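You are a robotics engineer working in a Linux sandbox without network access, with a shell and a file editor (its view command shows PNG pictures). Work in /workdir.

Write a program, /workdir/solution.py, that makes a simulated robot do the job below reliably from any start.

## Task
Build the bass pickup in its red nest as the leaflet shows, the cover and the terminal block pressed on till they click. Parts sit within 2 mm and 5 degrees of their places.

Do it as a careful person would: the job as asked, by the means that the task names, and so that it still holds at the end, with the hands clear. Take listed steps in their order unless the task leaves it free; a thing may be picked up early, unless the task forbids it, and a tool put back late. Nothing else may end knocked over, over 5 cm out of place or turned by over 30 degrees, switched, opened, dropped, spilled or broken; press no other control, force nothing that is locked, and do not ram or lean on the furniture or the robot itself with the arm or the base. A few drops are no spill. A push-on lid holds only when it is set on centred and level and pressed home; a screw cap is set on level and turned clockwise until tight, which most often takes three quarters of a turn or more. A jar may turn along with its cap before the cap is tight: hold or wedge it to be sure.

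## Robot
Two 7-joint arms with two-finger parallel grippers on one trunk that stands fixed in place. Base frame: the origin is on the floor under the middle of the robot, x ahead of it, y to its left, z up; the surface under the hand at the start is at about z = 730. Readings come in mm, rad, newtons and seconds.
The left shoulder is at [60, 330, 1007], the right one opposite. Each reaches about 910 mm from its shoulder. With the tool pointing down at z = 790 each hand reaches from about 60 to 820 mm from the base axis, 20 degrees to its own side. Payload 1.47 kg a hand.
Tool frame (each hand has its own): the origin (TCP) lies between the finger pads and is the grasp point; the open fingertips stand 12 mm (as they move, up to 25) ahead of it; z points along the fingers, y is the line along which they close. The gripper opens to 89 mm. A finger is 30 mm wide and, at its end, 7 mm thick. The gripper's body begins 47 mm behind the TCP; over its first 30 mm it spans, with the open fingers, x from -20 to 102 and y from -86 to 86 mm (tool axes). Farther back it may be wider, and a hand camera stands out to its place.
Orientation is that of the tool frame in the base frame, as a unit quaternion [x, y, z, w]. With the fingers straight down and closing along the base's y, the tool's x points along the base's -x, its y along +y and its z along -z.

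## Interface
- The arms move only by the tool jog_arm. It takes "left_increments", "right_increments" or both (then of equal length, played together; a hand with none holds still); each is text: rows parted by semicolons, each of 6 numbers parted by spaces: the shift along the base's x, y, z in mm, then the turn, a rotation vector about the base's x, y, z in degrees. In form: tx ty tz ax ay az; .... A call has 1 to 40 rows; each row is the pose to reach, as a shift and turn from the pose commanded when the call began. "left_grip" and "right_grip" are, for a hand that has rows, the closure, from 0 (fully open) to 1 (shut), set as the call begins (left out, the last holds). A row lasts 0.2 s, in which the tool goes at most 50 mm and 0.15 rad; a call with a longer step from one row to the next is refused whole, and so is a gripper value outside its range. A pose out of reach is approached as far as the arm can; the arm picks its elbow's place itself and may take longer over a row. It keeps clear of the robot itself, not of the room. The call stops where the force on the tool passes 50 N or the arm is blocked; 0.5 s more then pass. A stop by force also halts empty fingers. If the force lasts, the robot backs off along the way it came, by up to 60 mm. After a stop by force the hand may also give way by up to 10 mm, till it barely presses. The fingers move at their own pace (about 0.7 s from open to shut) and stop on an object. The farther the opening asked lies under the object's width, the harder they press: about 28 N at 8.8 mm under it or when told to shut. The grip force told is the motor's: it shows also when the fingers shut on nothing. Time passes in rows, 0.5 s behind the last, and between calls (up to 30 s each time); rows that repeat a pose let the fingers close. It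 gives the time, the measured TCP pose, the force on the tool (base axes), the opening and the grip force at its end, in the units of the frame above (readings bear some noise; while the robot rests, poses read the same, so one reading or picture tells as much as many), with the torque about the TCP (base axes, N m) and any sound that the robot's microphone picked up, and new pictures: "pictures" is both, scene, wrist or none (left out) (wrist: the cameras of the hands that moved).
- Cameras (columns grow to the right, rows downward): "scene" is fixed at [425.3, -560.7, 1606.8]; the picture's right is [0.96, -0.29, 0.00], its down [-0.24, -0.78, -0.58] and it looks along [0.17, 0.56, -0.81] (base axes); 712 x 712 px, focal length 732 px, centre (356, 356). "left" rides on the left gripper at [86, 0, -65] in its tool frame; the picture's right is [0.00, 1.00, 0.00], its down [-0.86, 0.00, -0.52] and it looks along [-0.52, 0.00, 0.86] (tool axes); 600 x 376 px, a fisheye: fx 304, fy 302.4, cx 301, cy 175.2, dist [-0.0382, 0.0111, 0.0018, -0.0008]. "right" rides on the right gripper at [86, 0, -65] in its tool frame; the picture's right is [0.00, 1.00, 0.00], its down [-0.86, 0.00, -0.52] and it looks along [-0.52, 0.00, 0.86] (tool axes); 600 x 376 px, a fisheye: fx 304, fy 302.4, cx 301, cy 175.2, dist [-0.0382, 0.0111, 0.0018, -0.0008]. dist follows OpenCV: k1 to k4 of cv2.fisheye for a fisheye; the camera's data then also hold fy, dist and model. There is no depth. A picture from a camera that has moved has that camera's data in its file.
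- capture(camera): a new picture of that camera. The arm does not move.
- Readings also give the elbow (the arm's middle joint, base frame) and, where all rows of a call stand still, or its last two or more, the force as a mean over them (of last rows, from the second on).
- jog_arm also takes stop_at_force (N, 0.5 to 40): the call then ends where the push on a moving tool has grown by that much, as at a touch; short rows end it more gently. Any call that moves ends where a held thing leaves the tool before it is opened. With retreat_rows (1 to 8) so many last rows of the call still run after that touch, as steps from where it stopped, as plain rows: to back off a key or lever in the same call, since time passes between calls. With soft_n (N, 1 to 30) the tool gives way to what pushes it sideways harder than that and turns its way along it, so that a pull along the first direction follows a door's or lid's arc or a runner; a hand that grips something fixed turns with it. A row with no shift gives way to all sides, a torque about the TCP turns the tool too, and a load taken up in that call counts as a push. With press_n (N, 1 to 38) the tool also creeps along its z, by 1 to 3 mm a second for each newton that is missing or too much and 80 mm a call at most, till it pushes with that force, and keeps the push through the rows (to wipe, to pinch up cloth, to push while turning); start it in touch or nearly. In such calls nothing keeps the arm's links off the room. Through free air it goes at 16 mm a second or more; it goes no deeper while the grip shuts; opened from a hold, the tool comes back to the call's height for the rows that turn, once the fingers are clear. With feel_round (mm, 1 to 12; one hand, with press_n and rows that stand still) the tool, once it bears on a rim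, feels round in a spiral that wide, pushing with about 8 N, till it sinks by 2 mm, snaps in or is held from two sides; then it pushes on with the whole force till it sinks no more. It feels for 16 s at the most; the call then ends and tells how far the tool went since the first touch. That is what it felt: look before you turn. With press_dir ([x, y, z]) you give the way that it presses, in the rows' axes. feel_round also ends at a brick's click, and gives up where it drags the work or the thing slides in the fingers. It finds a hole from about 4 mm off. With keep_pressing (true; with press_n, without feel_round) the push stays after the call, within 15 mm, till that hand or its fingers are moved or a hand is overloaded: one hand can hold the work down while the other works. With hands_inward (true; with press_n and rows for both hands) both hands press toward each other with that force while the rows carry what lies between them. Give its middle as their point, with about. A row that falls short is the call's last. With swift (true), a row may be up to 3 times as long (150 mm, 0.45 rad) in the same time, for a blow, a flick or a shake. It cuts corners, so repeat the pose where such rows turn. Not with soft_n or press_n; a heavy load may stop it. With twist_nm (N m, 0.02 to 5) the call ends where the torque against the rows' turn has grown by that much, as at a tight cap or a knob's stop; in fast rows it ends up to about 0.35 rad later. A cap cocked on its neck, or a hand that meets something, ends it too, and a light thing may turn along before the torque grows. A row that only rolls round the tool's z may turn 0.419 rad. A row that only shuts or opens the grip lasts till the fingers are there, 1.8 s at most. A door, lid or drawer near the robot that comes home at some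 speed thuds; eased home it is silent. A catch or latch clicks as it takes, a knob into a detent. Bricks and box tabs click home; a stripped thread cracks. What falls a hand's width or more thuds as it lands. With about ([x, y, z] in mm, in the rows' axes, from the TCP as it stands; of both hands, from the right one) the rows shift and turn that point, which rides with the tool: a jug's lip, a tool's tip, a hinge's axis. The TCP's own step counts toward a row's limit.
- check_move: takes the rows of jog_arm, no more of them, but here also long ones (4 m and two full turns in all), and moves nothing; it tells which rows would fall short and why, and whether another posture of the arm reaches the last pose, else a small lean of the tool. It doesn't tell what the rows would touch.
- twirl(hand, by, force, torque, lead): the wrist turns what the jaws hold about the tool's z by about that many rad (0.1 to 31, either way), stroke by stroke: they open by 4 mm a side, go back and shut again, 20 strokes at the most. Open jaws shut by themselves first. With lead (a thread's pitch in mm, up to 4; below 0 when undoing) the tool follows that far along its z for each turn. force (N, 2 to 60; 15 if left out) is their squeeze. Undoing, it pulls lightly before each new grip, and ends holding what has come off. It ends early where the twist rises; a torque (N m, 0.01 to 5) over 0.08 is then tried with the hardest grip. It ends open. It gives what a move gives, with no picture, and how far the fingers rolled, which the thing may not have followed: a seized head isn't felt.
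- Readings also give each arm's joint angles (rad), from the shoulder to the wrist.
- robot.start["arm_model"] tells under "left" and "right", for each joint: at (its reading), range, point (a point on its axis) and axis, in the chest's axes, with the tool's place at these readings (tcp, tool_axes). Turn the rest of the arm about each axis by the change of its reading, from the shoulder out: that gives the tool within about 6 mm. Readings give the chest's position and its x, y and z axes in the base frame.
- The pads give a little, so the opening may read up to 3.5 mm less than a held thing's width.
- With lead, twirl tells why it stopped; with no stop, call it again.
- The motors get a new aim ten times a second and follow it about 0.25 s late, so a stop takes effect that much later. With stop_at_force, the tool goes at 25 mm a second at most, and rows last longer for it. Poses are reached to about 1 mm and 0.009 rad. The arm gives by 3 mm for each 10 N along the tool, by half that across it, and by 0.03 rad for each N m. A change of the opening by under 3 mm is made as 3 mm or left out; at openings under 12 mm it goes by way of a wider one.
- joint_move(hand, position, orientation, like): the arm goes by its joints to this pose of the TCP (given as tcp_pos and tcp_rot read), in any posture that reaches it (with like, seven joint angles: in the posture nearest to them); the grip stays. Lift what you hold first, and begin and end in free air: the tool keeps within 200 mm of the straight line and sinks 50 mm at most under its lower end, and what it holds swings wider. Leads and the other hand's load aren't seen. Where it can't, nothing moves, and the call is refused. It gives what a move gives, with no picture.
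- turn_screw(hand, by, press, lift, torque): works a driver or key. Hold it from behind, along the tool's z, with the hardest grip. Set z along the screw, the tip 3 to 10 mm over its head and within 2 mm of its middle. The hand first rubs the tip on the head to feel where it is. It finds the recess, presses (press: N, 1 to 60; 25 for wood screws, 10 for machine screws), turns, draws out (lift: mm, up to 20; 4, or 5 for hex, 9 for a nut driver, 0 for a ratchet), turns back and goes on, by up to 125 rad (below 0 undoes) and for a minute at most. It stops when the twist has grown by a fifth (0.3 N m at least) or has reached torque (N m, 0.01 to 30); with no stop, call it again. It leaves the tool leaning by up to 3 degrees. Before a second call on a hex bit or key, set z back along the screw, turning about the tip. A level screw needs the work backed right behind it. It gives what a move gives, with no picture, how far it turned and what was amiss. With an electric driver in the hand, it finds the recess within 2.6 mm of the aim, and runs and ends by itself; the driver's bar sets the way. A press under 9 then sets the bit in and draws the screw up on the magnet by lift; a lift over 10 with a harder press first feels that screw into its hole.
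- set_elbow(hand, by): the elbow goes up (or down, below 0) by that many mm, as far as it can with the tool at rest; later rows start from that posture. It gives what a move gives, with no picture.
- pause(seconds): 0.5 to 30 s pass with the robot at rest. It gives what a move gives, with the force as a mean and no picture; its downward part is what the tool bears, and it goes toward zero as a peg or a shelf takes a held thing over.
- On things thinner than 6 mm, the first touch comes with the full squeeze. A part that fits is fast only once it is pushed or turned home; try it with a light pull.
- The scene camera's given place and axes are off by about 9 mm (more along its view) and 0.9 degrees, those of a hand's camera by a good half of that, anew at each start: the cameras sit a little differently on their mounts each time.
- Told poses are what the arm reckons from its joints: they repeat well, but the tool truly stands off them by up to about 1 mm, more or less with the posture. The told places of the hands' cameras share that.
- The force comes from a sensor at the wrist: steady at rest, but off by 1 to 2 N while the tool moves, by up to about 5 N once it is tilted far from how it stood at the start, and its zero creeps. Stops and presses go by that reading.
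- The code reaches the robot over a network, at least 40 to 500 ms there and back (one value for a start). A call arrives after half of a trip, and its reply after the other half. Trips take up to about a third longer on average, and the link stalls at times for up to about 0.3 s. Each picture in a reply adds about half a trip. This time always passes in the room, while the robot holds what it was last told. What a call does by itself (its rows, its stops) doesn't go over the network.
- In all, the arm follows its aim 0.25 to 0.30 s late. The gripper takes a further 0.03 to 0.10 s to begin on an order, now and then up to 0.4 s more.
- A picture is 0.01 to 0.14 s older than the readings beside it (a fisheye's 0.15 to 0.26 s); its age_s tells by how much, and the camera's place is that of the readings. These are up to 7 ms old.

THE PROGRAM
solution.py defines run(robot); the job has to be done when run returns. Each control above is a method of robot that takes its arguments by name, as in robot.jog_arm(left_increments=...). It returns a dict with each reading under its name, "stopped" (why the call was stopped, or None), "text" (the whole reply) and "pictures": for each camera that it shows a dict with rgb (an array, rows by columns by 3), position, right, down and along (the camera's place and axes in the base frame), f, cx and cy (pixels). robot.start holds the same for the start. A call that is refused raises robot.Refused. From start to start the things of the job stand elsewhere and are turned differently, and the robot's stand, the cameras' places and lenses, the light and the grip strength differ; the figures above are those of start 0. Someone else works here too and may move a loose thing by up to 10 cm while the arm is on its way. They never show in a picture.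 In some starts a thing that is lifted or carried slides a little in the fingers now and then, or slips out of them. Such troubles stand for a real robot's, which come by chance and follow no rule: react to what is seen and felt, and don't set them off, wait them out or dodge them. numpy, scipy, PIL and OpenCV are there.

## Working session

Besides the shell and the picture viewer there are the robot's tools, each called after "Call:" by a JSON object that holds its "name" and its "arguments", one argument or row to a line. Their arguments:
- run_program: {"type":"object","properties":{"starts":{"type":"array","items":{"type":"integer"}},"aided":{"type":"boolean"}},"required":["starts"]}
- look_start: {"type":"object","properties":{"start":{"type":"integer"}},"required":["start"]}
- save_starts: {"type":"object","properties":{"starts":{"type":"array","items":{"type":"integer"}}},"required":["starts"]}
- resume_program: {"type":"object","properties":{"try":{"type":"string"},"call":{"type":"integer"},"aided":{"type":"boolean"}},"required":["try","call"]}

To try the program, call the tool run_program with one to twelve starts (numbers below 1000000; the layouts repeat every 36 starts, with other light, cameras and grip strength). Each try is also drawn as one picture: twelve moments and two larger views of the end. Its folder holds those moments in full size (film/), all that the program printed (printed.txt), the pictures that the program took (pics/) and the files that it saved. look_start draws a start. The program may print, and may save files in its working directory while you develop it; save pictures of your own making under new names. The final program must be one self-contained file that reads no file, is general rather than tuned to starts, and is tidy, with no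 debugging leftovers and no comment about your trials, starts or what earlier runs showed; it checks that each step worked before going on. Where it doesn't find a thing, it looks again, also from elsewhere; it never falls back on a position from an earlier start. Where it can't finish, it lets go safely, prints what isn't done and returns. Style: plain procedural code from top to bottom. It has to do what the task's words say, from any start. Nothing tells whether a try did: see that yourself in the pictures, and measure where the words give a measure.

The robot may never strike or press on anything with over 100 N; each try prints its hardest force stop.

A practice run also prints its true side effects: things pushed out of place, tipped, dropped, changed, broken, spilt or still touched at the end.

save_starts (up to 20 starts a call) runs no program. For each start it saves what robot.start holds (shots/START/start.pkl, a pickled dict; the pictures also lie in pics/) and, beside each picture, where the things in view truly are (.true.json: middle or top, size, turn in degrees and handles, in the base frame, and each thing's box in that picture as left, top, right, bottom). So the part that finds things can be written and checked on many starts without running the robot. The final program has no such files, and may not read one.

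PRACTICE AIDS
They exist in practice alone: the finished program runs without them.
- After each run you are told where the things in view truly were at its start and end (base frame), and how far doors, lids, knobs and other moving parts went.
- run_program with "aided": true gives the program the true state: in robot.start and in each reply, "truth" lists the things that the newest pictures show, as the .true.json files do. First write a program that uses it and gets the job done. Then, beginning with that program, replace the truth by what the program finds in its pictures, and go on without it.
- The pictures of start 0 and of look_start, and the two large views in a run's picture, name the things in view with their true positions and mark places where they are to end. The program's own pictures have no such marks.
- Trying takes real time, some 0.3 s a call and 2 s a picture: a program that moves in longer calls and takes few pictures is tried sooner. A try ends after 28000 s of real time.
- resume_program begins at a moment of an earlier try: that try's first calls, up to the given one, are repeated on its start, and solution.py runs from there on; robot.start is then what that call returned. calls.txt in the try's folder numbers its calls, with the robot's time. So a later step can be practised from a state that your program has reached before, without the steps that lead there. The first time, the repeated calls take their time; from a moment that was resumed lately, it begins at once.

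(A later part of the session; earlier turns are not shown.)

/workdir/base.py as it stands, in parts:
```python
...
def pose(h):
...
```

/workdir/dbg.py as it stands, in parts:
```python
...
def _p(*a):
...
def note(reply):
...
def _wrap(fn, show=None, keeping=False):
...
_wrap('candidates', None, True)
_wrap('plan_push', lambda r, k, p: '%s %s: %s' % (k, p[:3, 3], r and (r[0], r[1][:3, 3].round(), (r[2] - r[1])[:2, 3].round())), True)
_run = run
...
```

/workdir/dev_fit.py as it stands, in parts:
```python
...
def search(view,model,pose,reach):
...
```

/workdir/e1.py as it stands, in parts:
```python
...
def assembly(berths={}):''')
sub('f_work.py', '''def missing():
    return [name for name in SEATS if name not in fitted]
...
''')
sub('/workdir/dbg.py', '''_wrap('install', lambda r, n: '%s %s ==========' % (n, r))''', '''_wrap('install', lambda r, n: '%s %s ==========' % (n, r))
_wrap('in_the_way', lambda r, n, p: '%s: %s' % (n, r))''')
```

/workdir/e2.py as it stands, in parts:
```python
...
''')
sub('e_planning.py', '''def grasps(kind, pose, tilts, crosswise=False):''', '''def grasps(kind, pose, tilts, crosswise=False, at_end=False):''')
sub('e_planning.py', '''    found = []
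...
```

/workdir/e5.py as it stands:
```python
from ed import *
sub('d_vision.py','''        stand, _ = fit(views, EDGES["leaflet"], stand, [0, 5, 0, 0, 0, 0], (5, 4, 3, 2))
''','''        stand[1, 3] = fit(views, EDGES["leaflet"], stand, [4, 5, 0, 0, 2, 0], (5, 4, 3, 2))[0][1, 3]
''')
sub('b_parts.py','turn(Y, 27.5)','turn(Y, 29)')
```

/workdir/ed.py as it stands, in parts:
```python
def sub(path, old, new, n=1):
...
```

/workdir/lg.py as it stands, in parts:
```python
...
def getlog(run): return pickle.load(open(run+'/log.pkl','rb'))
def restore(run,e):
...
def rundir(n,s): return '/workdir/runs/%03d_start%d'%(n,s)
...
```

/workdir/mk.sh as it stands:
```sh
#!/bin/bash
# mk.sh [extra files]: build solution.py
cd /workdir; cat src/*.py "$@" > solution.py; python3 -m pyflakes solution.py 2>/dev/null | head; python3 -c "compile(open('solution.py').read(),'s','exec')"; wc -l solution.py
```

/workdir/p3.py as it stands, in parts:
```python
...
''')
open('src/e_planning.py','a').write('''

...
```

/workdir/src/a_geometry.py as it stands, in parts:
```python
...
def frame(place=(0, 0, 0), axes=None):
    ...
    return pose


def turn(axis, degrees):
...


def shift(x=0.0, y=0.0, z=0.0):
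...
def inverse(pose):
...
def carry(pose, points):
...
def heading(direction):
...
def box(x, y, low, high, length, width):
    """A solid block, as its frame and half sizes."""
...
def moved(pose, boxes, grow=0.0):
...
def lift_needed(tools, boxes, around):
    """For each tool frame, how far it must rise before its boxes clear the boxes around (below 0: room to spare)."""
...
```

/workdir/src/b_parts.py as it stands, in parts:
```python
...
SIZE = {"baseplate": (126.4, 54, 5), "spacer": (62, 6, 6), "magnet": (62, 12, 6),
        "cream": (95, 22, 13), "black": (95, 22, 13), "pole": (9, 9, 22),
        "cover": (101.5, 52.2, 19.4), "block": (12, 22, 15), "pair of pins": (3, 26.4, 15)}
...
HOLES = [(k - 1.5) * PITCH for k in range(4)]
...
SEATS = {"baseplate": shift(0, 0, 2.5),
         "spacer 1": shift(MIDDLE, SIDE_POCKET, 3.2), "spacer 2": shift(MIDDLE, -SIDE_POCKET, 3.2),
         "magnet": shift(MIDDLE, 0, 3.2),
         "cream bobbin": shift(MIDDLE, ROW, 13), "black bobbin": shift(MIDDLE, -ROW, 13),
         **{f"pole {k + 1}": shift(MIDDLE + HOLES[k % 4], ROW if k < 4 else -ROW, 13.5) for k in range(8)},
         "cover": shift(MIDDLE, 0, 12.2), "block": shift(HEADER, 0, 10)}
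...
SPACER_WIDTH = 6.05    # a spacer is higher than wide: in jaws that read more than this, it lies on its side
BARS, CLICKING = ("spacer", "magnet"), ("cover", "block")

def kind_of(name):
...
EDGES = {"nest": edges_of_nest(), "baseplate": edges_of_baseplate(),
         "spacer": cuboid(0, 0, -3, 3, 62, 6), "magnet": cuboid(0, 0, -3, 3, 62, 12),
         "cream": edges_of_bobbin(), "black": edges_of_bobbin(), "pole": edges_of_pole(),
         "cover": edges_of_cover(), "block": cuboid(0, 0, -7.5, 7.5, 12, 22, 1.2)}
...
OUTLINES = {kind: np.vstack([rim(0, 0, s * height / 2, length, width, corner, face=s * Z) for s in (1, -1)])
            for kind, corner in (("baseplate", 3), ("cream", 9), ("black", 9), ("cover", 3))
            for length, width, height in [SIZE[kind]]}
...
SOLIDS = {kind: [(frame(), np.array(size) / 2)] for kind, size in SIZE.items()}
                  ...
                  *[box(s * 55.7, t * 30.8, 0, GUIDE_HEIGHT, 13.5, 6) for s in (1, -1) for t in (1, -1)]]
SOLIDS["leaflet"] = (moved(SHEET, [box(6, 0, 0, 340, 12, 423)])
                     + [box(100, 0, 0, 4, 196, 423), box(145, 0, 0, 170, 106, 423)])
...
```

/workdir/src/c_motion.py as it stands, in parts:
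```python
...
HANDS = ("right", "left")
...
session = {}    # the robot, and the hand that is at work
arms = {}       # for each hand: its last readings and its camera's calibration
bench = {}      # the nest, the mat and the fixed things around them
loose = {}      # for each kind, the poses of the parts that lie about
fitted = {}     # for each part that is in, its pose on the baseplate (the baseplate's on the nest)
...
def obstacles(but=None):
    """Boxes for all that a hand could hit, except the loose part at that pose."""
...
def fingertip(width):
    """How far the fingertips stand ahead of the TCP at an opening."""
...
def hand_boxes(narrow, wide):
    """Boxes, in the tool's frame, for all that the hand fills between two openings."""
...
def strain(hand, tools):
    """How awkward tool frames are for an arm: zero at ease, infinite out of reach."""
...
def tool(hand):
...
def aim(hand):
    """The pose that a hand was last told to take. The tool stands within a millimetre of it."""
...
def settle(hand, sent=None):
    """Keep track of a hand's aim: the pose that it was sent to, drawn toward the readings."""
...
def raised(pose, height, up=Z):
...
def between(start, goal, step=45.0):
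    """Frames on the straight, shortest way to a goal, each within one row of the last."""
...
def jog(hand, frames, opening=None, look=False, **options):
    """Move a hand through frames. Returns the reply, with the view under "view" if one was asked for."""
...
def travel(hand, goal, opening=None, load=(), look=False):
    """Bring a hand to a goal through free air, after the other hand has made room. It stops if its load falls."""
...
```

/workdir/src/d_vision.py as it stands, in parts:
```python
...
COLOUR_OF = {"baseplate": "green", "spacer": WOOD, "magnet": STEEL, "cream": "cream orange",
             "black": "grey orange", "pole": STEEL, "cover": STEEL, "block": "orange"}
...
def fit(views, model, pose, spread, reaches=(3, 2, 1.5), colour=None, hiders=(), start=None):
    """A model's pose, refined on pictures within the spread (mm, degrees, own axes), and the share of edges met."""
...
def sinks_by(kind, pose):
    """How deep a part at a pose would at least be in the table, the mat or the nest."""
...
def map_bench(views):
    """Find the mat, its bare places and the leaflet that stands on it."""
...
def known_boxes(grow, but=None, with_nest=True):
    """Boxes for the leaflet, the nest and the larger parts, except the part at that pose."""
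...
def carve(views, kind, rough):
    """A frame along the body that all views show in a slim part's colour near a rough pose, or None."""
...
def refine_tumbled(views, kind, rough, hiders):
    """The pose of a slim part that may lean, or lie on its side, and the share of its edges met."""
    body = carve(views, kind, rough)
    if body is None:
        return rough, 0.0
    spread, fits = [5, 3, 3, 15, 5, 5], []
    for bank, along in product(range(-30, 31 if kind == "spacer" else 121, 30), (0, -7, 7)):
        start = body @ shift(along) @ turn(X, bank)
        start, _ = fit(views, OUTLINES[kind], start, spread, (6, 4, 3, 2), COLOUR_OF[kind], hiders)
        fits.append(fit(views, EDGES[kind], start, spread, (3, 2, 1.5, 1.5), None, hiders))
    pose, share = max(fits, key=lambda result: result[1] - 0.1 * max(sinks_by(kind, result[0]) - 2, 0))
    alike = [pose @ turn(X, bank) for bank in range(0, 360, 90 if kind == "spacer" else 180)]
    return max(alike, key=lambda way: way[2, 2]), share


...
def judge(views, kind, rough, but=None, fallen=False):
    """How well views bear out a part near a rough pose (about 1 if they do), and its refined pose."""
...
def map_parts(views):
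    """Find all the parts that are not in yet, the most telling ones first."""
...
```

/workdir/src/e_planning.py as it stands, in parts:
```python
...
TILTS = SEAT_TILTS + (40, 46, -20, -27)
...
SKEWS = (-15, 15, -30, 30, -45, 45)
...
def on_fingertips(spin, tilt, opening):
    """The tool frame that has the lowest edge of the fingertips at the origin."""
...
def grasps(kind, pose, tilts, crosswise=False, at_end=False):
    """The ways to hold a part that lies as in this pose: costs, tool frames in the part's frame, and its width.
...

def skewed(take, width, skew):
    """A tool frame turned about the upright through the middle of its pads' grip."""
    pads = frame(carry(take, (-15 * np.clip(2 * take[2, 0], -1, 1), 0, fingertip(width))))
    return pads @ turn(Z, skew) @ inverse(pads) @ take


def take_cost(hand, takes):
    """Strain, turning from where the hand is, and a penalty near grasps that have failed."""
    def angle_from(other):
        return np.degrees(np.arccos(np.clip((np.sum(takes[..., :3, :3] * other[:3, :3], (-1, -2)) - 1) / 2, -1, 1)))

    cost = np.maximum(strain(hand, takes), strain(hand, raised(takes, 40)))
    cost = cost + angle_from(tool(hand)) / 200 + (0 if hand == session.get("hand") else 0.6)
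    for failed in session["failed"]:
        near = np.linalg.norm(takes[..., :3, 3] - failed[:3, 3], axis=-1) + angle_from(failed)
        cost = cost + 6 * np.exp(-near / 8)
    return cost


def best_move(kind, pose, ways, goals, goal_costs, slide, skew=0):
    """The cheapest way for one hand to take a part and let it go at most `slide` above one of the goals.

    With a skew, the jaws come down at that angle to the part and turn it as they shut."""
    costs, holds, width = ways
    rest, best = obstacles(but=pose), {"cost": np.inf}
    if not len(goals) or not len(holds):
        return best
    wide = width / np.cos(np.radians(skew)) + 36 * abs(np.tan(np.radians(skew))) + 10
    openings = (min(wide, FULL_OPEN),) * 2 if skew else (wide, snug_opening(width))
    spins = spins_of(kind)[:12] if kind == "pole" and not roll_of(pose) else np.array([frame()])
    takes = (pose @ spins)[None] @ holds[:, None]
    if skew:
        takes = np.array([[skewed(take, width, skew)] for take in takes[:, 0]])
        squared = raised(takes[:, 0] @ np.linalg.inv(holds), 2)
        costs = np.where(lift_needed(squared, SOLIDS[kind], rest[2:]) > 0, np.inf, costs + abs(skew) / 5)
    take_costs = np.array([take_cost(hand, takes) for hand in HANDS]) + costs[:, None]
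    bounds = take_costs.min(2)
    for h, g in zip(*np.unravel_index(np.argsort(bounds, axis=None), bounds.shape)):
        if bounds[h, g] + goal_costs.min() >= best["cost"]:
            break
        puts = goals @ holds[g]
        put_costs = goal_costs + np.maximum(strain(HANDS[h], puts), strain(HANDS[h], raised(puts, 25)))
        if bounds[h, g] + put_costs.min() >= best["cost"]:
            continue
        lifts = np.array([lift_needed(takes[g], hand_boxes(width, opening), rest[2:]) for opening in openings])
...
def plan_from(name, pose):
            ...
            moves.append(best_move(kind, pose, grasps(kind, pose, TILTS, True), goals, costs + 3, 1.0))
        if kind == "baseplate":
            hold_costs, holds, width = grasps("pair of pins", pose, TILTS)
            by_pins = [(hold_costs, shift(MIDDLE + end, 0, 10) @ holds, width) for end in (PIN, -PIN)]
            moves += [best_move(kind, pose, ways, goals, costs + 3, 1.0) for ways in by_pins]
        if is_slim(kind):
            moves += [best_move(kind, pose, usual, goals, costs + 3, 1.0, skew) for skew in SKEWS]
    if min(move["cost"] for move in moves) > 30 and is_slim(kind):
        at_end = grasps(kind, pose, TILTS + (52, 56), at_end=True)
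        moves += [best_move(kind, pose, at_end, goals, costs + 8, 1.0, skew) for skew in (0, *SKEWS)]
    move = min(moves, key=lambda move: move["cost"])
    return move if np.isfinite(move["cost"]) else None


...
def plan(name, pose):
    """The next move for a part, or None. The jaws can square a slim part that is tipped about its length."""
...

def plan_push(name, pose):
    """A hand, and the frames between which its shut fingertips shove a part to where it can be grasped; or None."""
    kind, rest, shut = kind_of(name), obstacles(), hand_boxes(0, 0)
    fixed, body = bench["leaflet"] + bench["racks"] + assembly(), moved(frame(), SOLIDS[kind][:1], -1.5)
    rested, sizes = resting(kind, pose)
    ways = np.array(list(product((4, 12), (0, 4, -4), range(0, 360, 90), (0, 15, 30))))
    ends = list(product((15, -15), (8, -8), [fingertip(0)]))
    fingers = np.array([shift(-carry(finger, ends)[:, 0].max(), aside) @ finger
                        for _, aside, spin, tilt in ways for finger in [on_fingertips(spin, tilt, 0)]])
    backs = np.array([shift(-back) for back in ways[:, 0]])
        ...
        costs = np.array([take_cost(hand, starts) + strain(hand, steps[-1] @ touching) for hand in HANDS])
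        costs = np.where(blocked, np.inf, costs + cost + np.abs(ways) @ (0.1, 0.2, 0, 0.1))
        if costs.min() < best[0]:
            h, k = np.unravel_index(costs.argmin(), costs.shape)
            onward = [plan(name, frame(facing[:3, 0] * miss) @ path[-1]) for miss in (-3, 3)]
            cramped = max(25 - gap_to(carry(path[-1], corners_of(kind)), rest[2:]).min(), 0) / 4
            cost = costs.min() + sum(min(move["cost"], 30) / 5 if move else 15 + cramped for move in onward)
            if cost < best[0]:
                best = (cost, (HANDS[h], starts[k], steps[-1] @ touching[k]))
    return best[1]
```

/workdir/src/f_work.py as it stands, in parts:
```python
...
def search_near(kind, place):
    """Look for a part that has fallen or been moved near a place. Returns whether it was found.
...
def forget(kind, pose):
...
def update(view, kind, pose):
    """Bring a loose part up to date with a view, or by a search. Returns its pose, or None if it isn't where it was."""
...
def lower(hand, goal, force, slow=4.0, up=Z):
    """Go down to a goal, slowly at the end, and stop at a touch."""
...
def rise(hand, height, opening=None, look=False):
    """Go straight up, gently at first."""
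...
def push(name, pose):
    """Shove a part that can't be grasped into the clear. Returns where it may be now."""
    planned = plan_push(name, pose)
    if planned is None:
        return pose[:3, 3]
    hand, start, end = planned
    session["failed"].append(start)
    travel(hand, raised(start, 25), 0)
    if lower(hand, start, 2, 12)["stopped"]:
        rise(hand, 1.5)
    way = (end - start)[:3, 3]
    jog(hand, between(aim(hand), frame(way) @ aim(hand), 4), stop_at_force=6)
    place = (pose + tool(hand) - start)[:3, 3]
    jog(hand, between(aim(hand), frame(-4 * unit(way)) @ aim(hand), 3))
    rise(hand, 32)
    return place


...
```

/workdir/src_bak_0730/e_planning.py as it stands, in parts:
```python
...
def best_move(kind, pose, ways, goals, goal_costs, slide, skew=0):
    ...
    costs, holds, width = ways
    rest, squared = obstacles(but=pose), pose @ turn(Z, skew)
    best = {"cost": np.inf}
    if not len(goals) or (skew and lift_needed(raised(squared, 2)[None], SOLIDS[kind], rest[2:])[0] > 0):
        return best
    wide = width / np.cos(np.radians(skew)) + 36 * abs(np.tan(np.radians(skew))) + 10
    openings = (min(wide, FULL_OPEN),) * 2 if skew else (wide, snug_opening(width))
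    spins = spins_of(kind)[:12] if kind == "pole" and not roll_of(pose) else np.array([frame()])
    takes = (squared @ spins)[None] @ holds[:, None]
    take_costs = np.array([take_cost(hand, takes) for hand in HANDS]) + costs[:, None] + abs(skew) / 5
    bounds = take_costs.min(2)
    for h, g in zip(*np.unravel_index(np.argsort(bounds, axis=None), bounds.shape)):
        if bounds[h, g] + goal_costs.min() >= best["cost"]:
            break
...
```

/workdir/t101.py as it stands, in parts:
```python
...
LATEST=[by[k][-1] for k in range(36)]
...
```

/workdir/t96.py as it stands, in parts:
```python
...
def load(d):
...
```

View /workdir/v/a.png

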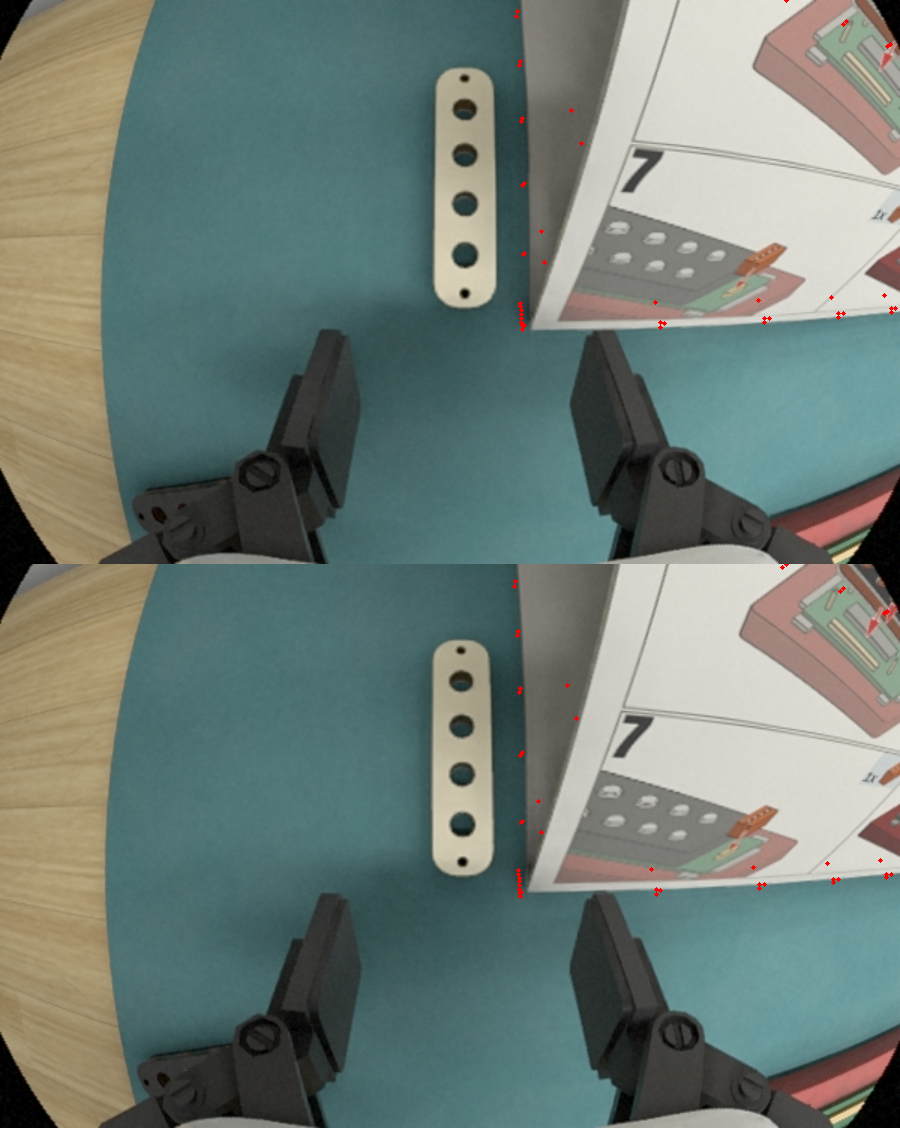

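```bash
cd /workdir && cat > t111.py <<'E'
import sys,re; sys.argv=sys.argv[:1]
exec(open('/workdir/lg2.py').read())
for s in (323,359):
    d=rundir(32,s); L=getlog(d)
    lines=[l for l in open(d+'/log.txt') if 'lower touch' in l or 'lower free' in l]
    for t in [e for e in L if e['fn']=='take' and e['state'][4][0]=='cream']:
        k,p,m=restore(d,t)
        l=[l for l in lines if ' c%d '%(t['call']-1) in l]
        if not l: continue
        off=np.array([float(x) for x in re.search(r'left \[(.*?)\]',l[0]).group(1).split()])
        T=frame(off)@m['take']; tip=fingertip(m['opening'])
        back=inverse(bench['leaflet'][0][0])
        def rel(p): 
            q=carry(back@T,p); return np.round([q[0]+6,q[1]-211.5],1)
        sg=-np.sign(T[1,1])
        print(s,'tilt %.0f op %.0f'%(np.degrees(np.arcsin(T[2,0])),m['opening']),m['take'][:3,3].round(1),off[2],'tip corner',rel((15,sg*(m['opening']/2+7.6),tip)),'shoulder',rel((15,sg*(m['opening']/2+12.6),tip-16)), 'low tip z %.1f x %.1f'%tuple(carry(T,(-15,0,tip))[[2,0]]))
    print(bench['leaflet'][1][0][:3,3], p[:3,3])
E
python3 t111.py; tail -5 runs/032_start323/printed.txt
```

```text
323 tilt 52 op 26 [811.5 110.7 773.1] 14.21 tip corner [8.5 3.3] shoulder [-7.2 -1.9] low tip z 759.9 x 822.4
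323 tilt 56 op 26 [809.  110.7 769.2] 13.02 tip corner [7.8 2.7] shoulder [-8.1 -2.5] low tip z 755.7 x 821.6
323 tilt 52 op 26 [812.3 110.7 775.6] 11.71 tip corner [9.4 2.2] shoulder [-6.3 -3. ] low tip z 759.9 x 823.4
323 tilt 56 op 26 [809.9 110.6 772.2] 11.82 tip corner [8.3 3.5] shoulder [-7.6 -1.7] low tip z 757.5 x 823.3
323 tilt 52 op 26 [812.6 110.6 775.6] 10.81 tip corner [9.8 2.5] shoulder [-5.9 -2.6] low tip z 759.0 x 823.4
323 tilt 56 op 26 [809.3 110.8 769.2] 11.22 tip corner [9.4 2.7] shoulder [-6.5 -2.4] low tip z 753.9 x 822.5
323 tilt 52 op 32 [811.3 111.1 773.1] 8.21 tip corner [10.6  0.4] shoulder [-5.1 -4.9] low tip z 754.1 x 821.4
323 tilt 52 op 32 [812.7 111.  775.6] 7.71 tip corner [10.8  0.6] shoulder [-5.  -4.6] low tip z 756.1 x 822.7
[ 907.   -124.09  741.63] [864.32 111.71 746.13]
359 tilt 52 op 32 [812.6 111.4 775.9] 12.41 tip corner [8.9 1.2] shoulder [-6.9 -3.9] low tip z 761.1 x 823.3
359 tilt 56 op 32 [809.4 110.9 769.5] 12.23 tip corner [ 8.  -0.1] shoulder [-7.9 -5.3] low tip z 755.4 x 821.5
359 tilt 52 op 32 [812.7 111.6 775.9] 11.51 tip corner [9.2 1.3] shoulder [-6.6 -3.9] low tip z 760.2 x 823.1
359 tilt 56 op 32 [809.7 111.4 769.5] 12.23 tip corner [8.4 1.3] shoulder [-7.5 -3.9] low tip z 755.4 x 821.9
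359 tilt 52 op 32 [812.9 111.6 775.9] 12.51 tip corner [9.7 1.6] shoulder [-6.  -3.5] low tip z 761.2 x 824.2
359 tilt 56 op 32 [810.3 111.2 772.5] 8.83 tip corner [9.  1.2] shoulder [-6.9 -4. ] low tip z 755.0 x 822.4
359 tilt 56 op 32 [811.1 111.  775. ] 7.23 tip corner [9.4 0. ] shoulder [-6.5 -5.1] low tip z 755.9 x 823.4
359 tilt 56 op 32 [809.4 111.2 769.5] 10.03 tip corner [9.5 0.1] shoulder [-6.4 -5.1] low tip z 753.2 x 822.0
[ 907.   -124.42  741.93] [864.19 111.85 746.43]
Not done: cream bobbin, black bobbin, pole 1, pole 2, pole 3, pole 4, pole 5, pole 6, pole 7, pole 8, cover, block
```

```bash
cd /workdir && ls *.py | grep -v "^t[0-9]" | tr '\n' ' '; cat drops.py dp1.py; grep -l "resume\|RESUME" *.py | head
```

```text
anom.py base.py cs.py d10.py dbg.py dev_fit.py dev_world.py dp1.py drops.py dv.py e1.py e2.py e3.py e4.py e5.py ed.py ex.py fin.py flips.py g1.py g2.py g3.py geo.py lg.py lg2.py lib.py lib_old.py miss.py mkstate.py mont.py p1.py p2.py p3.py p4.py p5.py rays.py solution.py state.py summ.py t_plan.py t_plan_old.py tr.py vd.py x1.py 

# ---- development only: let parts fall on purpose to exercise the recovery
DROPS = {'todo': None}
_travel0, _install0 = travel, install
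def install(name):
    if DROPS['todo'] is None:
        DROPS['rng'] = np.random.default_rng(int(abs(bench['nest'][:3, 3].sum()) * 1e4) % 100000)
    DROPS['todo'] = DROP_PLAN.get(name, 0)
    if name == STOP_AT: raise RuntimeError('test ends')
    return _install0(name)
def travel(hand, goal, opening=None, load=(), look=False):
    if not load or not DROPS['todo'] or np.linalg.norm(goal[:2, 3] - bench['nest'][:2, 3]) > 80:
        return _travel0(hand, goal, opening, load, look)
    DROPS['todo'] -= 1
    width = arms[hand]['width']
    rows = safe_route(hand, goal, hand_boxes(width, width) + list(load))
    far = [np.linalg.norm(r[:2, 3] - goal[:2, 3]) for r in rows]
    at = DROPS['rng'].uniform(0, 120)
    k = max(1, next(i for i, d in enumerate(far) if d <= at))
    reply = jog(hand, rows[:k])
    if reply['stopped']: return reply
    here = aim(hand); share = DROPS['rng'].uniform(0, 1)
    mid = frame(here[:3, 3] + share * (rows[k][:3, 3] - here[:3, 3]), here[:3, :3]) if k < len(rows) else here
    jog(hand, [mid] + between(mid, rows[min(k + 1, len(rows) - 1)], 30)[:3], width + 10)
    _p('DROP at %s' % tool(hand)[:3, 3])
    jog(hand, between(aim(hand), raised(aim(hand), 12), 6))
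    reply = jog(hand, [aim(hand)] * 2, 0)
    reply['view'] = None
    return reply
DROP_PLAN = {'baseplate': 1, 'spacer 1': 1, 'spacer 2': 1, 'magnet': 1, 'cream bobbin': 1, 'black bobbin': 1}
STOP_AT = 'pole 1'
```

```bash
cd /workdir && cat > mkrs.py <<'E'
# mkrs.py RUN START CALL: writes rs.py, a dev add-on that resumes with the logged state and calls resumed()
import sys,pickle,base64,zlib
run,start,call=map(int,sys.argv[1:4])
L=pickle.load(open('/workdir/runs/%03d_start%d/log.pkl'%(run,start),'rb'))
e=[e for e in L if e.get('call',1e9)<=call and 'state' in e][-1]
bare=[x for x in L if x['fn']=='map_parts' and x['call']<=call][-1]['bare']
print(e['fn'],e['call'],e['hand'])
blob=base64.b64encode(zlib.compress(pickle.dumps((e['state'][:4],bare,e['hand']))))
open('/workdir/rs.py','w').write('''

import base64, zlib
def _run(robot):
    (a, b, l, f), bare, hand = pickle.loads(zlib.decompress(base64.b64decode(%r)))
    session.update(robot=robot, failed=[], askew=[], clicks=0, hand=hand)
    for d, s in ((arms, a), (bench, b), (loose, l), (fitted, f)): d.clear(); d.update(s)
    bench['bare'] = np.float32(bare); ST['call'] = %d
    note(robot.start)
    for h in HANDS: settle(h)
    resumed()
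'''%(blob,call))
E
python3 mkrs.py 32 323 87
cat > x2.py <<'E'

def resumed():
    P = loose['cream'][0]; hand = 'left'
    for k, (along, tilt, press) in enumerate(((-19, 45, 4), (-19, 45, 4))):
        top = frame(carry(P, (along, 0, 6.5)))
        goal = top @ on_fingertips(-166, tilt, 0) if 0 else None
        best = min(((strain(hand, top @ on_fingertips(s, t, 0)) + 100 * (lift_needed(raised(top @ on_fingertips(s, t, 0), 1)[None], hand_boxes(0, 0), obstacles())[0] > 0), s, t) for s in range(0, 360, 15) for t in (30, 38, 45, 52)))
        goal = top @ on_fingertips(best[1], best[2], 0); _p('drag', best, goal[:3, 3], goal[:3, 2])
        travel(hand, raised(goal, 20), 0)
        lower(hand, raised(goal, -3), 2, 12)
        r = jog(hand, [aim(hand)] * 3 + between(aim(hand), shift(-30) @ aim(hand), 4), press_n=press, press_dir=[0, 0, -1], look=True)
        _p('dragged', tool(hand)[:3, 3], arms[hand]['force'], r['stopped'])
        rise(hand, 32)
        forget('cream', P); search_near('cream', P[:3, 3]); P = loose['cream'][0]
E
python3 - <<'E'
import re
s=open('/workdir/x2.py').read()
s=s.replace("top = frame(carry(P, (along, 0, 6.5)))","top = frame(P[:3, 3] + (along, 0, 6.5))")
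open('/workdir/x2.py','w').write(s)
E
./mk.sh dbg.py rs.py x2.py
```

```text
plan 87 left
2152 solution.py
```

Call:
{"name": "resume_program", "arguments": {
  "try": "032_start323",
  "call": 87,
  "aided": true
}}

```text
start 323: the program ran to its end; ended at 310 s after 17 calls; force stops 0; side effects: none; picture: runs/033_start323/film.png
truly, at the start (base frame, mm): pickup baseplate middle [526.0, 133.0, 758.0], turned -113.0 degrees; bar magnet middle [627.0, 65.0, 751.0], turned -90.0 degrees; maple spacer middle [617.0, 165.0, 751.0], turned -90.0 degrees; maple spacer middle [657.0, 165.0, 751.0], turned -90.0 degrees; black coil bobbin middle [718.0, 227.0, 746.0], turned 109.0 degrees; cream coil bobbin middle [864.0, 111.0, 746.0], turned 1.0 degrees; pole piece middle [666.0, -279.0, 751.0], turned 125.0 degrees; pole piece middle [724.0, -514.0, 751.0], turned -77.0 degrees; pole piece middle [650.0, -241.0, 751.0], turned 174.0 degrees; pole piece middle [497.0, -351.0, 751.0], turned 158.0 degrees; pole piece middle [605.0, -290.0, 751.0], turned -102.0 degrees; pole piece middle [602.0, -391.0, 751.0], turned -2.0 degrees; pole piece middle [749.0, -427.0, 751.0], turned -22.0 degrees; pole piece middle [645.0, -499.0, 751.0], turned -90.0 degrees; pickup cover middle [479.0, -252.0, 750.0], turned -38.0 degrees; terminal block middle [505.0, -441.0, 746.0], turned -96.0 degrees
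truly, at the end (base frame, mm): pickup baseplate middle [653.0, -126.0, 772.0], turned -90.0 degrees; bar magnet middle [653.0, -116.0, 768.0], turned -90.0 degrees; maple spacer middle [633.0, -117.0, 768.0], turned -90.0 degrees; maple spacer middle [673.0, -116.0, 768.0], turned -90.0 degrees; black coil bobbin middle [718.0, 227.0, 746.0], turned 109.0 degrees; cream coil bobbin middle [846.0, 113.0, 746.0], turned -3.0 degrees; pole piece middle [666.0, -279.0, 751.0], turned 125.0 degrees; pole piece middle [724.0, -514.0, 751.0], turned -77.0 degrees; pole piece middle [650.0, -241.0, 751.0], turned 174.0 degrees; pole piece middle [497.0, -351.0, 751.0], turned 158.0 degrees; pole piece middle [605.0, -290.0, 751.0], turned -102.0 degrees; pole piece middle [602.0, -391.0, 751.0], turned -2.0 degrees; pole piece middle [749.0, -427.0, 751.0], turned -22.0 degrees; pole piece middle [645.0, -499.0, 751.0], turned -90.0 degrees; pickup cover middle [479.0, -252.0, 750.0], turned -38.0 degrees; terminal block middle [505.0, -441.0, 746.0], turned -96.0 degrees
CRASH                           ~~~~~~~~~~~~~~^^^
IndexError: list index out of range
```

```bash
cd /workdir && cut -c1-190 runs/033_start323/log.txt | head -30; ls runs/033_start323/pics | tail -12
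```

```text
 246.9 c87 drag (np.float64(100.0), 135, 45) [840.15 116.22 780.67] [ 0.5  -0.5  -0.71]
 253.8 c89 lower touch left [-0.02 -0.08  2.8 ] F [-0.5 -1.   1.6]
 257.3 c90 dragged [810.72 116.74 779.87] [ 0.9 -1.   3.9] None
 270.5 c94 judge cream [847.69 112.89 746.13   0.     0.   176.28] 0.91
 270.5 c94 search_near cream True [847.69 112.89 746.13   0.     0.   176.28]
 270.5 c94 drag (np.float64(100.0), 120, 52) [823.59 121.72 779.63] [ 0.39 -0.68 -0.62]
 279.8 c96 lower touch left [0.13 0.12 2.74] F [-0.6 -0.9  1.3]
 283.3 c97 dragged [794.22 122.14 779.07] [-0.5  0.3  4.5] None
 297.4 c101 judge cream [845.83 108.87 750.63  89.97  -2.65  -2.65] 0.42
 309.4 c103 search_near cream False 
 309.4 c103 Traceback (most recent call last):
  File "solution.py", line 2120, in run
    try: _run(robot)
         ~~~~^^^^^^^
  File "solution.py", line 2138, in _run
    resumed()
    ~~~~~~~^^
  File "solution.py", line 2152, in resumed
    forget('cream', P); search_near('cream', P[:3, 3]); P = loose['cream'][0]
                                                            ~~~~~~~~~~~~~~^^^
IndexError: list index out of range

 309.4 c103 cpu 4 elbow (454.0, 98) nest [ 652.43 -126.94  761.63]
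130_left.json
130_left.png
131_left.json
131_left.png
133_left.json
133_left.png
134_left.json
134_left.png
135_left.json
135_left.png
137_scene.json
137_scene.png
```

```bash
cd /workdir && ls runs/033_start323/pics/*.png | tail -14 | xargs -n1 basename | tr '\n' ' '; python3 - <<'E'
import cv2,glob,numpy as np
fs=sorted(glob.glob('/workdir/runs/033_start323/pics/1*t.png'))[-12:]
ims=[cv2.resize((255*(cv2.imread(f)/255.)**0.7).astype(np.uint8),None,fx=0.75,fy=0.75) for f in fs]
for im,f in zip(ims,fs): cv2.putText(im,f.split('/')[-1],(5,20),0,0.6,(0,255,255),2)
while len(ims)%3: ims.append(0*ims[0])
cv2.imwrite('/workdir/v/a.png',np.vstack([np.hstack(ims[i:i+3]) for i in range(0,len(ims),3)]))
E
```

```text
116_left.png 119_left.png 122_left.png 123_left.png 124_left.png 128_left.png 130_left.png 131_left.png 133_left.png 134_left.png 135_left.png 137_scene.png 
```

View /workdir/v/a.png

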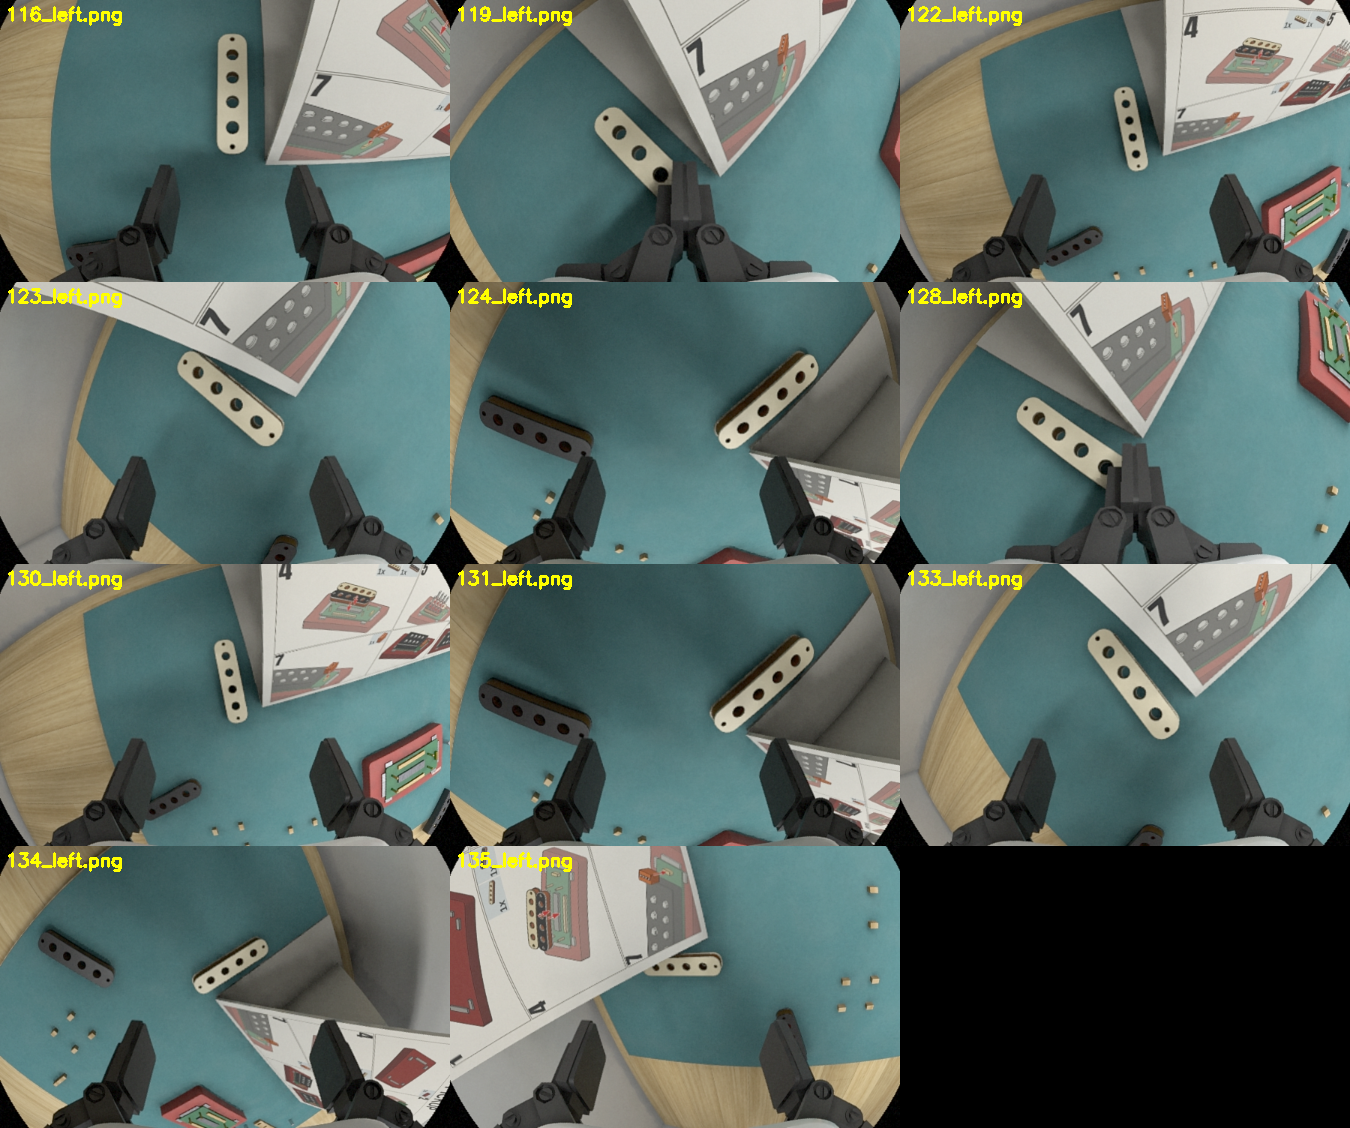

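```bash
cd /workdir && cat > t112.py <<'E'
import sys,re; sys.argv=sys.argv[:1]
exec(open('/workdir/lg2.py').read())
d=rundir(33,323); L=getlog(d)
for e in L:
    if e['fn']=='judge':
        views,kind,rough=restore(d,e)[:3]
        print('rough',_s(rough) if 0 else rough[:3,3],heading(rough[:3,0]))
        b=carve(views,kind,rough); print('body',b[:3,3],heading(b[:3,0]),b[2,0])
        hiders = moved(frame(),[solid for solid in known_boxes(0, None) if np.linalg.norm(solid[0][:3, 3] - rough[:3, 3]) < 170],-0.7)
        spread=[5,3,3,15,5,5]
        for bank in (0,30,90):
            s,sh0=fit(views, OUTLINES[kind], b@turn(X,bank), spread, (6, 4, 3, 2), COLOUR_OF[kind], hiders)
            p,sh=fit(views, EDGES[kind], s, spread, (3, 2, 1.5, 1.5), None, hiders)
            print(bank,s[:3,3],'%.2f'%sh0,p[:3,3],p[2,:3],'%.2f'%sh,sinks_by(kind,p))
        print('plain',[ (round(m,2),p[:3,3]) for m,p in [judge(views,kind,rough)]])
        print('single',[ (round(m,2),p[:3,3]) for v in views for m,p in [judge([v],kind,rough)]])
    if e['fn']=='candidates': print('cand',[(round(s,2),p[:3,3].round()) for s,p in e['result'][:3]])
E
python3 t112.py
```

```text
cand [(0.65, array([846., 114., 746.])), (0.17, array([839.,  96., 746.])), (0.17, array([844., 131., 746.]))]
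rough [846.48 113.89 746.13] 172.49999284741878
body [848.49 111.99 754.17] 176.57653625811875 0.027148653202464172
0 [847.84 111.91 749.44] 0.43 [847.63 112.69 745.84] [-0.    0.01  1.  ] 0.77 0.32440077487785857
30 [848.1  111.56 752.21] 0.42 [847.91 111.01 753.23] [0.   0.57 0.82] 0.31 -7.02491422683579
90 [848.1  111.98 752.76] 0.40 [849.15 112.4  753.63] [-0.    0.96 -0.27] 0.28 -7.406871941432428
plain [(0.91, array([847.69, 112.89, 746.13]))]
single [(1.14, array([847.81, 113.23, 746.13])), (1.09, array([847.23, 112.59, 746.13])), (1.05, array([847.79, 112.92, 746.13]))]
cand [(0.69, array([848., 113., 746.])), (0.17, array([838., 133., 746.])), (0.15, array([838.,  93., 746.]))]
rough [847.69 112.89 746.13] 0.0
body [846.65 111.69 755.11] -4.1990892251639735 0.0021032864231675837
0 [847.26 111.59 756.27] 0.37 [847.87 111.77 757.33] [-0.   -0.21  0.98] 0.28 -11.176755047654751
30 [846.82 112.6  752.62] 0.51 [847.59 112.78 752.63] [0.   0.64 0.77] 0.21 -6.3669097026607915
90 [846.74 112.58 751.02] 0.42 [847.99 111.78 749.78] [0.   0.9  0.43] 0.35 -3.557407294227005
plain [(1.02, array([846.1 , 112.84, 746.13]))]
single [(1.14, array([846.42, 112.94, 746.13])), (1.04, array([846.05, 113.02, 746.13])), (1.04, array([846.02, 112.64, 746.13]))]
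cand [(0.61, array([845., 113., 746.])), (0.19, array([838., 133., 746.])), (0.17, array([835.,  95., 746.]))]
cand [(0.46, array([840., 115., 746.])), (0.13, array([843.,  95., 746.])), (0.14, array([833., 133., 746.]))]
```

```bash
cd /workdir && python3 - <<'E'
from ed import *
import re
# old skew pivot
s=open('src/e_planning.py').read()
a=s.index('def skewed('); b=s.index('def take_cost(')
open('src/e_planning.py','w').write(s[:a]+s[b:])
sub('e_planning.py','''    rest, best = obstacles(but=pose), {"cost": np.inf}
    if not len(goals) or not len(holds):
        return best
''','''    rest, squared, best = obstacles(but=pose), pose @ turn(Z, skew), {"cost": np.inf}
    cannot_turn = skew and lift_needed(raised(squared, 2)[None], SOLIDS[kind], rest[2:])[0] > 0
    if cannot_turn or not len(goals) or not len(holds):
        return best
''')
sub('e_planning.py','''    takes = (pose @ spins)[None] @ holds[:, None]
    if skew:
        takes = np.array([[skewed(take, width, skew)] for take in takes[:, 0]])
        squared = raised(takes[:, 0] @ np.linalg.inv(holds), 2)
        costs = np.where(lift_needed(squared, SOLIDS[kind], rest[2:]) > 0, np.inf, costs + abs(skew) / 5)
    take_costs = np.array([take_cost(hand, takes) for hand in HANDS]) + costs[:, None]
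''','''    takes = (squared @ spins)[None] @ holds[:, None]
    take_costs = np.array([take_cost(hand, takes) for hand in HANDS]) + costs[:, None] + abs(skew) / 5
''')
sub('e_planning.py','''        at_end = grasps(kind, pose, TILTS + (52, 56), at_end=True)
        moves += [best_move(kind, pose, at_end, goals, costs + 8, 1.0, skew) for skew in (0, *SKEWS)]
''','''        moves.append(best_move(kind, pose, grasps(kind, pose, TILTS, at_end=True), goals, costs + 8, 1.0))
''')
sub('e_planning.py','''def plan_push(name, pose):
    """A hand, and the frames between which its shut fingertips shove a part to where it can be grasped; or None."""''',
'''def plan_pull(name, pose):
    """A hand, its opening and the frames between which a fingertip in a bobbin's hole pulls it clear; or None."""
    kind, rest, opening = kind_of(name), obstacles(but=pose), 17
    if kind not in BOBBINS or abs(pose[2, 2]) < 0.97:
        return None
    ways = np.array(list(product((-30, -15, 0, 15, 30), (45, 35, 55), (1, -1))))
    fingers = np.array([on_fingertips(spin + 180, tilt, opening) @ shift(y=side * (opening / 2 + 3.3))
                        for spin, tilt, side in ways])
    best = (20, None)
    for end, length in product((0, 180), (30, 55, 80, 110)):
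        facing = frame(pose[:3, 3]) @ turn(Z, heading(pose[:3, 0]) + end)
        starts = facing @ shift(HOLES[-1], 0, SIZE[kind][2] / 2 - 3.5) @ fingers
        steps = np.array([frame(facing[:3, 0] * length * part) for part in np.linspace(0, 1, 7)])
        if lift_needed(steps @ pose, moved(frame(), SOLIDS[kind], -1.5), rest[2:]).max() > 0:
            continue
        blocked = np.max([lift_needed(step @ starts, hand_boxes(opening, opening), rest) for step in steps], 0) > -1
        costs = np.array([take_cost(hand, starts) + strain(hand, steps[-1] @ starts) for hand in HANDS])
        costs = np.where(blocked, np.inf, costs + np.abs(ways - (0, 45, 0)) @ (0.05, 0.1, 0) + length / 40)
        onward = plan(name, steps[-1] @ pose) if costs.min() < best[0] else None
        if onward and costs.min() + onward["cost"] / 3 < best[0]:
            h, k = np.unravel_index(costs.argmin(), costs.shape)
            best = (costs.min() + onward["cost"] / 3, (HANDS[h], opening, starts[k], steps[-1] @ starts[k]))
    return best[1]


def plan_push(name, pose):
    """A hand, its opening and the frames between which it shoves a part to where it can be grasped; or None."""''')
sub('e_planning.py','best = (cost, (HANDS[h], starts[k], steps[-1] @ touching[k]))','best = (cost, (HANDS[h], 0, starts[k], steps[-1] @ touching[k]))')
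sub('b_parts.py','BARS, CLICKING = ("spacer", "magnet"), ("cover", "block")','BARS, BOBBINS, CLICKING = ("spacer", "magnet"), ("cream", "black"), ("cover", "block")')
sub('b_parts.py','box(6, 0, 0, 340, 12, 423)','box(2.5, 0, 0, 340, 19, 423)')
sub('f_work.py','''    """Shove a part that can't be grasped into the clear. Returns where it may be now."""
    planned = plan_push(name, pose)''','''    """Pull or shove a part that can't be grasped into the clear. Returns where it may be now."""
    planned = plan_pull(name, pose) or plan_push(name, pose)''')
sub('f_work.py','''    hand, start, end = planned
    session["failed"].append(start)
    travel(hand, raised(start, 25), 0)
    if lower(hand, start, 2, 12)["stopped"]:
        rise(hand, 1.5)''','''    hand, opening, start, end = planned
    session["failed"].append(start)
    travel(hand, raised(start, 25), opening)
    if lower(hand, start, 2, 12)["stopped"]:
        rise(hand, 0.5 if opening else 1.5)''')
sub('d_vision.py','''    spread, fits = [5, 3, 3, 15, 5, 5], []
    for bank, along in product(range(-30, 31 if kind == "spacer" else 121, 30), (0, -7, 7)):
        start = body @ shift(along) @ turn(X, bank)
''','''    spread, banks, fits = [5, 3, 3, 15, 5, 5], range(-30, 31 if kind == "spacer" else 121, 30), []
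    for start in [rough] + [body @ shift(along) @ turn(X, bank) for bank, along in product(banks, (0, -7, 7))]:
''')
sub('/workdir/dbg.py',"""_wrap('plan_push', lambda r, k, p: '%s %s: %s' % (k, p[:3, 3], r and (r[0], r[1][:3, 3].round(), (r[2] - r[1])[:2, 3].round())), True)""",
"""for _f in ('plan_push', 'plan_pull'): _wrap(_f, lambda r, k, p: '%s %s: %s' % (k, p[:3, 3], r and (r[0], r[2][:3, 3].round(), r[2][:3, 2], (r[3] - r[2])[:2, 3].round())), True)""")
E
grep -n '"cream", "black"\|"cream":\|"black":' src/*.py | head -20; ./mk.sh dbg.py; cat t101.py; cat > t113.py <<'E'
import sys; sys.argv=sys.argv[:1]
exec(open('/workdir/t101.py').read())
for L in (35,32,17,12,13,16,31,34):
    d=LATEST[L]; e=[e for e in getlog(d) if e['fn']=='map_parts'][0]; views=restore(d,e)[0]; session.update(failed=[],hand='left',askew=[],clicks=0)
    map_bench(views); map_parts(views); P=loose['cream'][0]
    for n in list(SEATS)[:4]: fitted[n]=SEATS[n]; loose[kind_of(n)]=[]
    m=plan('cream bobbin',P); t0=time.time(); r=plan_pull('cream bobbin',P)
    print(L,P[:3,3].round(),round(heading(P[:3,0])),m and (round(m['cost'],1),round(m['grasp'][0,3])),'pull',r and (r[0],r[2][:3,3].round(),r[2][:3,2],(r[3]-r[2])[:2,3].round()),'%.1fs'%(time.time()-t0))
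E
python3 t113.py
```

```text
src/b_parts.py:9:        "cream": (95, 22, 13), "black": (95, 22, 13), "pole": (9, 9, 22),
src/b_parts.py:24:ENTRY = {"baseplate": 2.5, "spacer": 2.5, "magnet": 2.5, "cream": 11.5, "black": 11.5,
src/b_parts.py:26:SLIDE = {"baseplate": 0.5, "spacer": 1.1, "magnet": 0.6, "cream": 6.5, "black": 6.5,
src/b_parts.py:29:SURELY_IN = {"baseplate": 0.8, "spacer": -np.inf, "magnet": -np.inf, "cream": 3.0, "black": 3.0,
src/b_parts.py:33:BARS, BOBBINS, CLICKING = ("spacer", "magnet"), ("cream", "black"), ("cover", "block")
src/b_parts.py:74:         "cream": edges_of_bobbin(), "black": edges_of_bobbin(), "pole": edges_of_pole(),
src/d_vision.py:7:           "cream": (0.47, -0.17), "orange": (0.95, -0.52), "red": (1.38, -0.14)}
src/d_vision.py:8:USUAL_SHARE = {"baseplate": 0.5, "spacer": 0.55, "magnet": 0.55, "cream": 0.85, "black": 0.55,
src/d_vision.py:12:COLOUR_OF = {"baseplate": "green", "spacer": WOOD, "magnet": STEEL, "cream": "cream orange",
src/d_vision.py:13:             "black": "grey orange", "pole": STEEL, "cover": STEEL, "block": "orange"}
src/e_planning.py:6:DEPTHS = {"baseplate": (4.2,), "spacer": (4.5, 4.0), "magnet": (4.5, 3.3), "cream": (10, 7, 4.5),
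src/e_planning.py:7:          "black": (10, 7, 4.5), "pole": (8.2, 12, 16), "cover": (14, 9), "block": (10.5, 8.5, 6.5),
src/e_planning.py:14:TOPPLING = {"spacer": 34, "magnet": 52, "cream": 52, "black": 52}
2141 solution.py
exec(open('/workdir/lg2.py').read())
import collections
by=collections.defaultdict(list)
for d in sorted(glob.glob('/workdir/runs/0*_start*')):
    if os.path.exists(d+'/log.pkl') and int(d.split('/')[-1][:3])>=28: by[int(d.split('start')[-1])%36].append(d)
LATEST=[by[k][-1] for k in range(36)]
if __name__=='__main__' and len(__import__('sys').argv)>1:
  R=[]
  for d in LATEST[::2]:
    e=[e for e in getlog(d) if e['fn']=='map_parts'][0]; views=restore(d,e)[0]
    level=bench['nest'][2,3]-22; grid=level_grid(WORK,level,2.0); share,seen=plan_view(views,'mat',grid); n=bench['nest'][:3,3]
    behind = (share < 0.5) & (seen > 0.02) & (grid[..., 0] > bench["nest"][0, 3] + 70) & on_mat(grid)
    sheet=patches(cv2.morphologyEx(behind.astype(np.uint8), cv2.MORPH_OPEN, np.ones((45, 45))), 1)[0]; G=grid[sheet]-n
    row=[G[:,0].min()]
    for w in (5,11,25): f=G[G[:,0]<G[:,0].min()+w]; row+=[f[:,1].min(),f[:,1].max()]
    c,h=bench['mat']; k=carry(c,np.array(list(product((-1,1),repeat=3)))*h)-n
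    print(d[-3:],np.round(row),'mat',k.min(0)[:2].round(),k.max(0)[:2].round())Traceback (most recent call last):
  File "/workdir/t113.py", line 4, in <module>
    d=LATEST[L]; e=[e for e in getlog(d) if e['fn']=='map_parts'][0]; views=restore(d,e)[0]; session.update(failed=[],hand='left',askew=[],clicks=0)
                   ~~~~~~~~~~~~~~~~~~~~~~~~~~~~~~~~~~~~~~~~~~~~~~^^^
IndexError: list index out of range
```

```bash
cd /workdir && mkdir -p runs_resumed && sed -i "s|if os.path.exists(d+'/log.pkl') and int|if os.path.exists(d+'/log.pkl') and 'map_parts' in open(d+'/log.txt').read() and int|" t101.py && python3 t113.py
```

```text
Traceback (most recent call last):
  File "/workdir/t113.py", line 2, in <module>
    exec(open('/workdir/t101.py').read())
    ~~~~^^^^^^^^^^^^^^^^^^^^^^^^^^^^^^^^^
  File "<string>", line 5, in <module>
FileNotFoundError: [Errno 2] No such file or directory: '/workdir/runs/004_start9/log.txt'
```

```bash
cd /workdir && sed -i "s|and 'map_parts' in open(d+'/log.txt').read() and int(d.split('/')\[-1\]\[:3\])>=28|and int(d.split('/')[-1][:3])>=28 and 'map_parts' in open(d+'/log.txt').read()|" t101.py && python3 t113.py
```

```text
35 [865. 110. 746.] 1 None pull None 0.1s
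32 [870. 315. 747.] -1 (np.float64(29.7), -49) pull None 0.1s
17 [910. 335. 746.] 26 (np.float64(27.2), -23) pull None 0.1s
12 [809. 217. 745.] 87 (np.float64(14.2), 6) pull ('left', array([797., 246., 777.]), array([ 0.39,  0.59, -0.71]), array([ 4., 80.])) 0.6s
13 [824. 108. 746.] 90 (np.float64(35.0), -28) pull None 0.4s
16 [824. 109. 747.] 90 (np.float64(28.1), 28) pull None 0.4s
31 [863. 205. 746.] 30 (np.float64(18.9), -22) pull None 0.3s
34 [877. 279. 746.] 27 (np.float64(16.8), -22) pull None 0.2s
```

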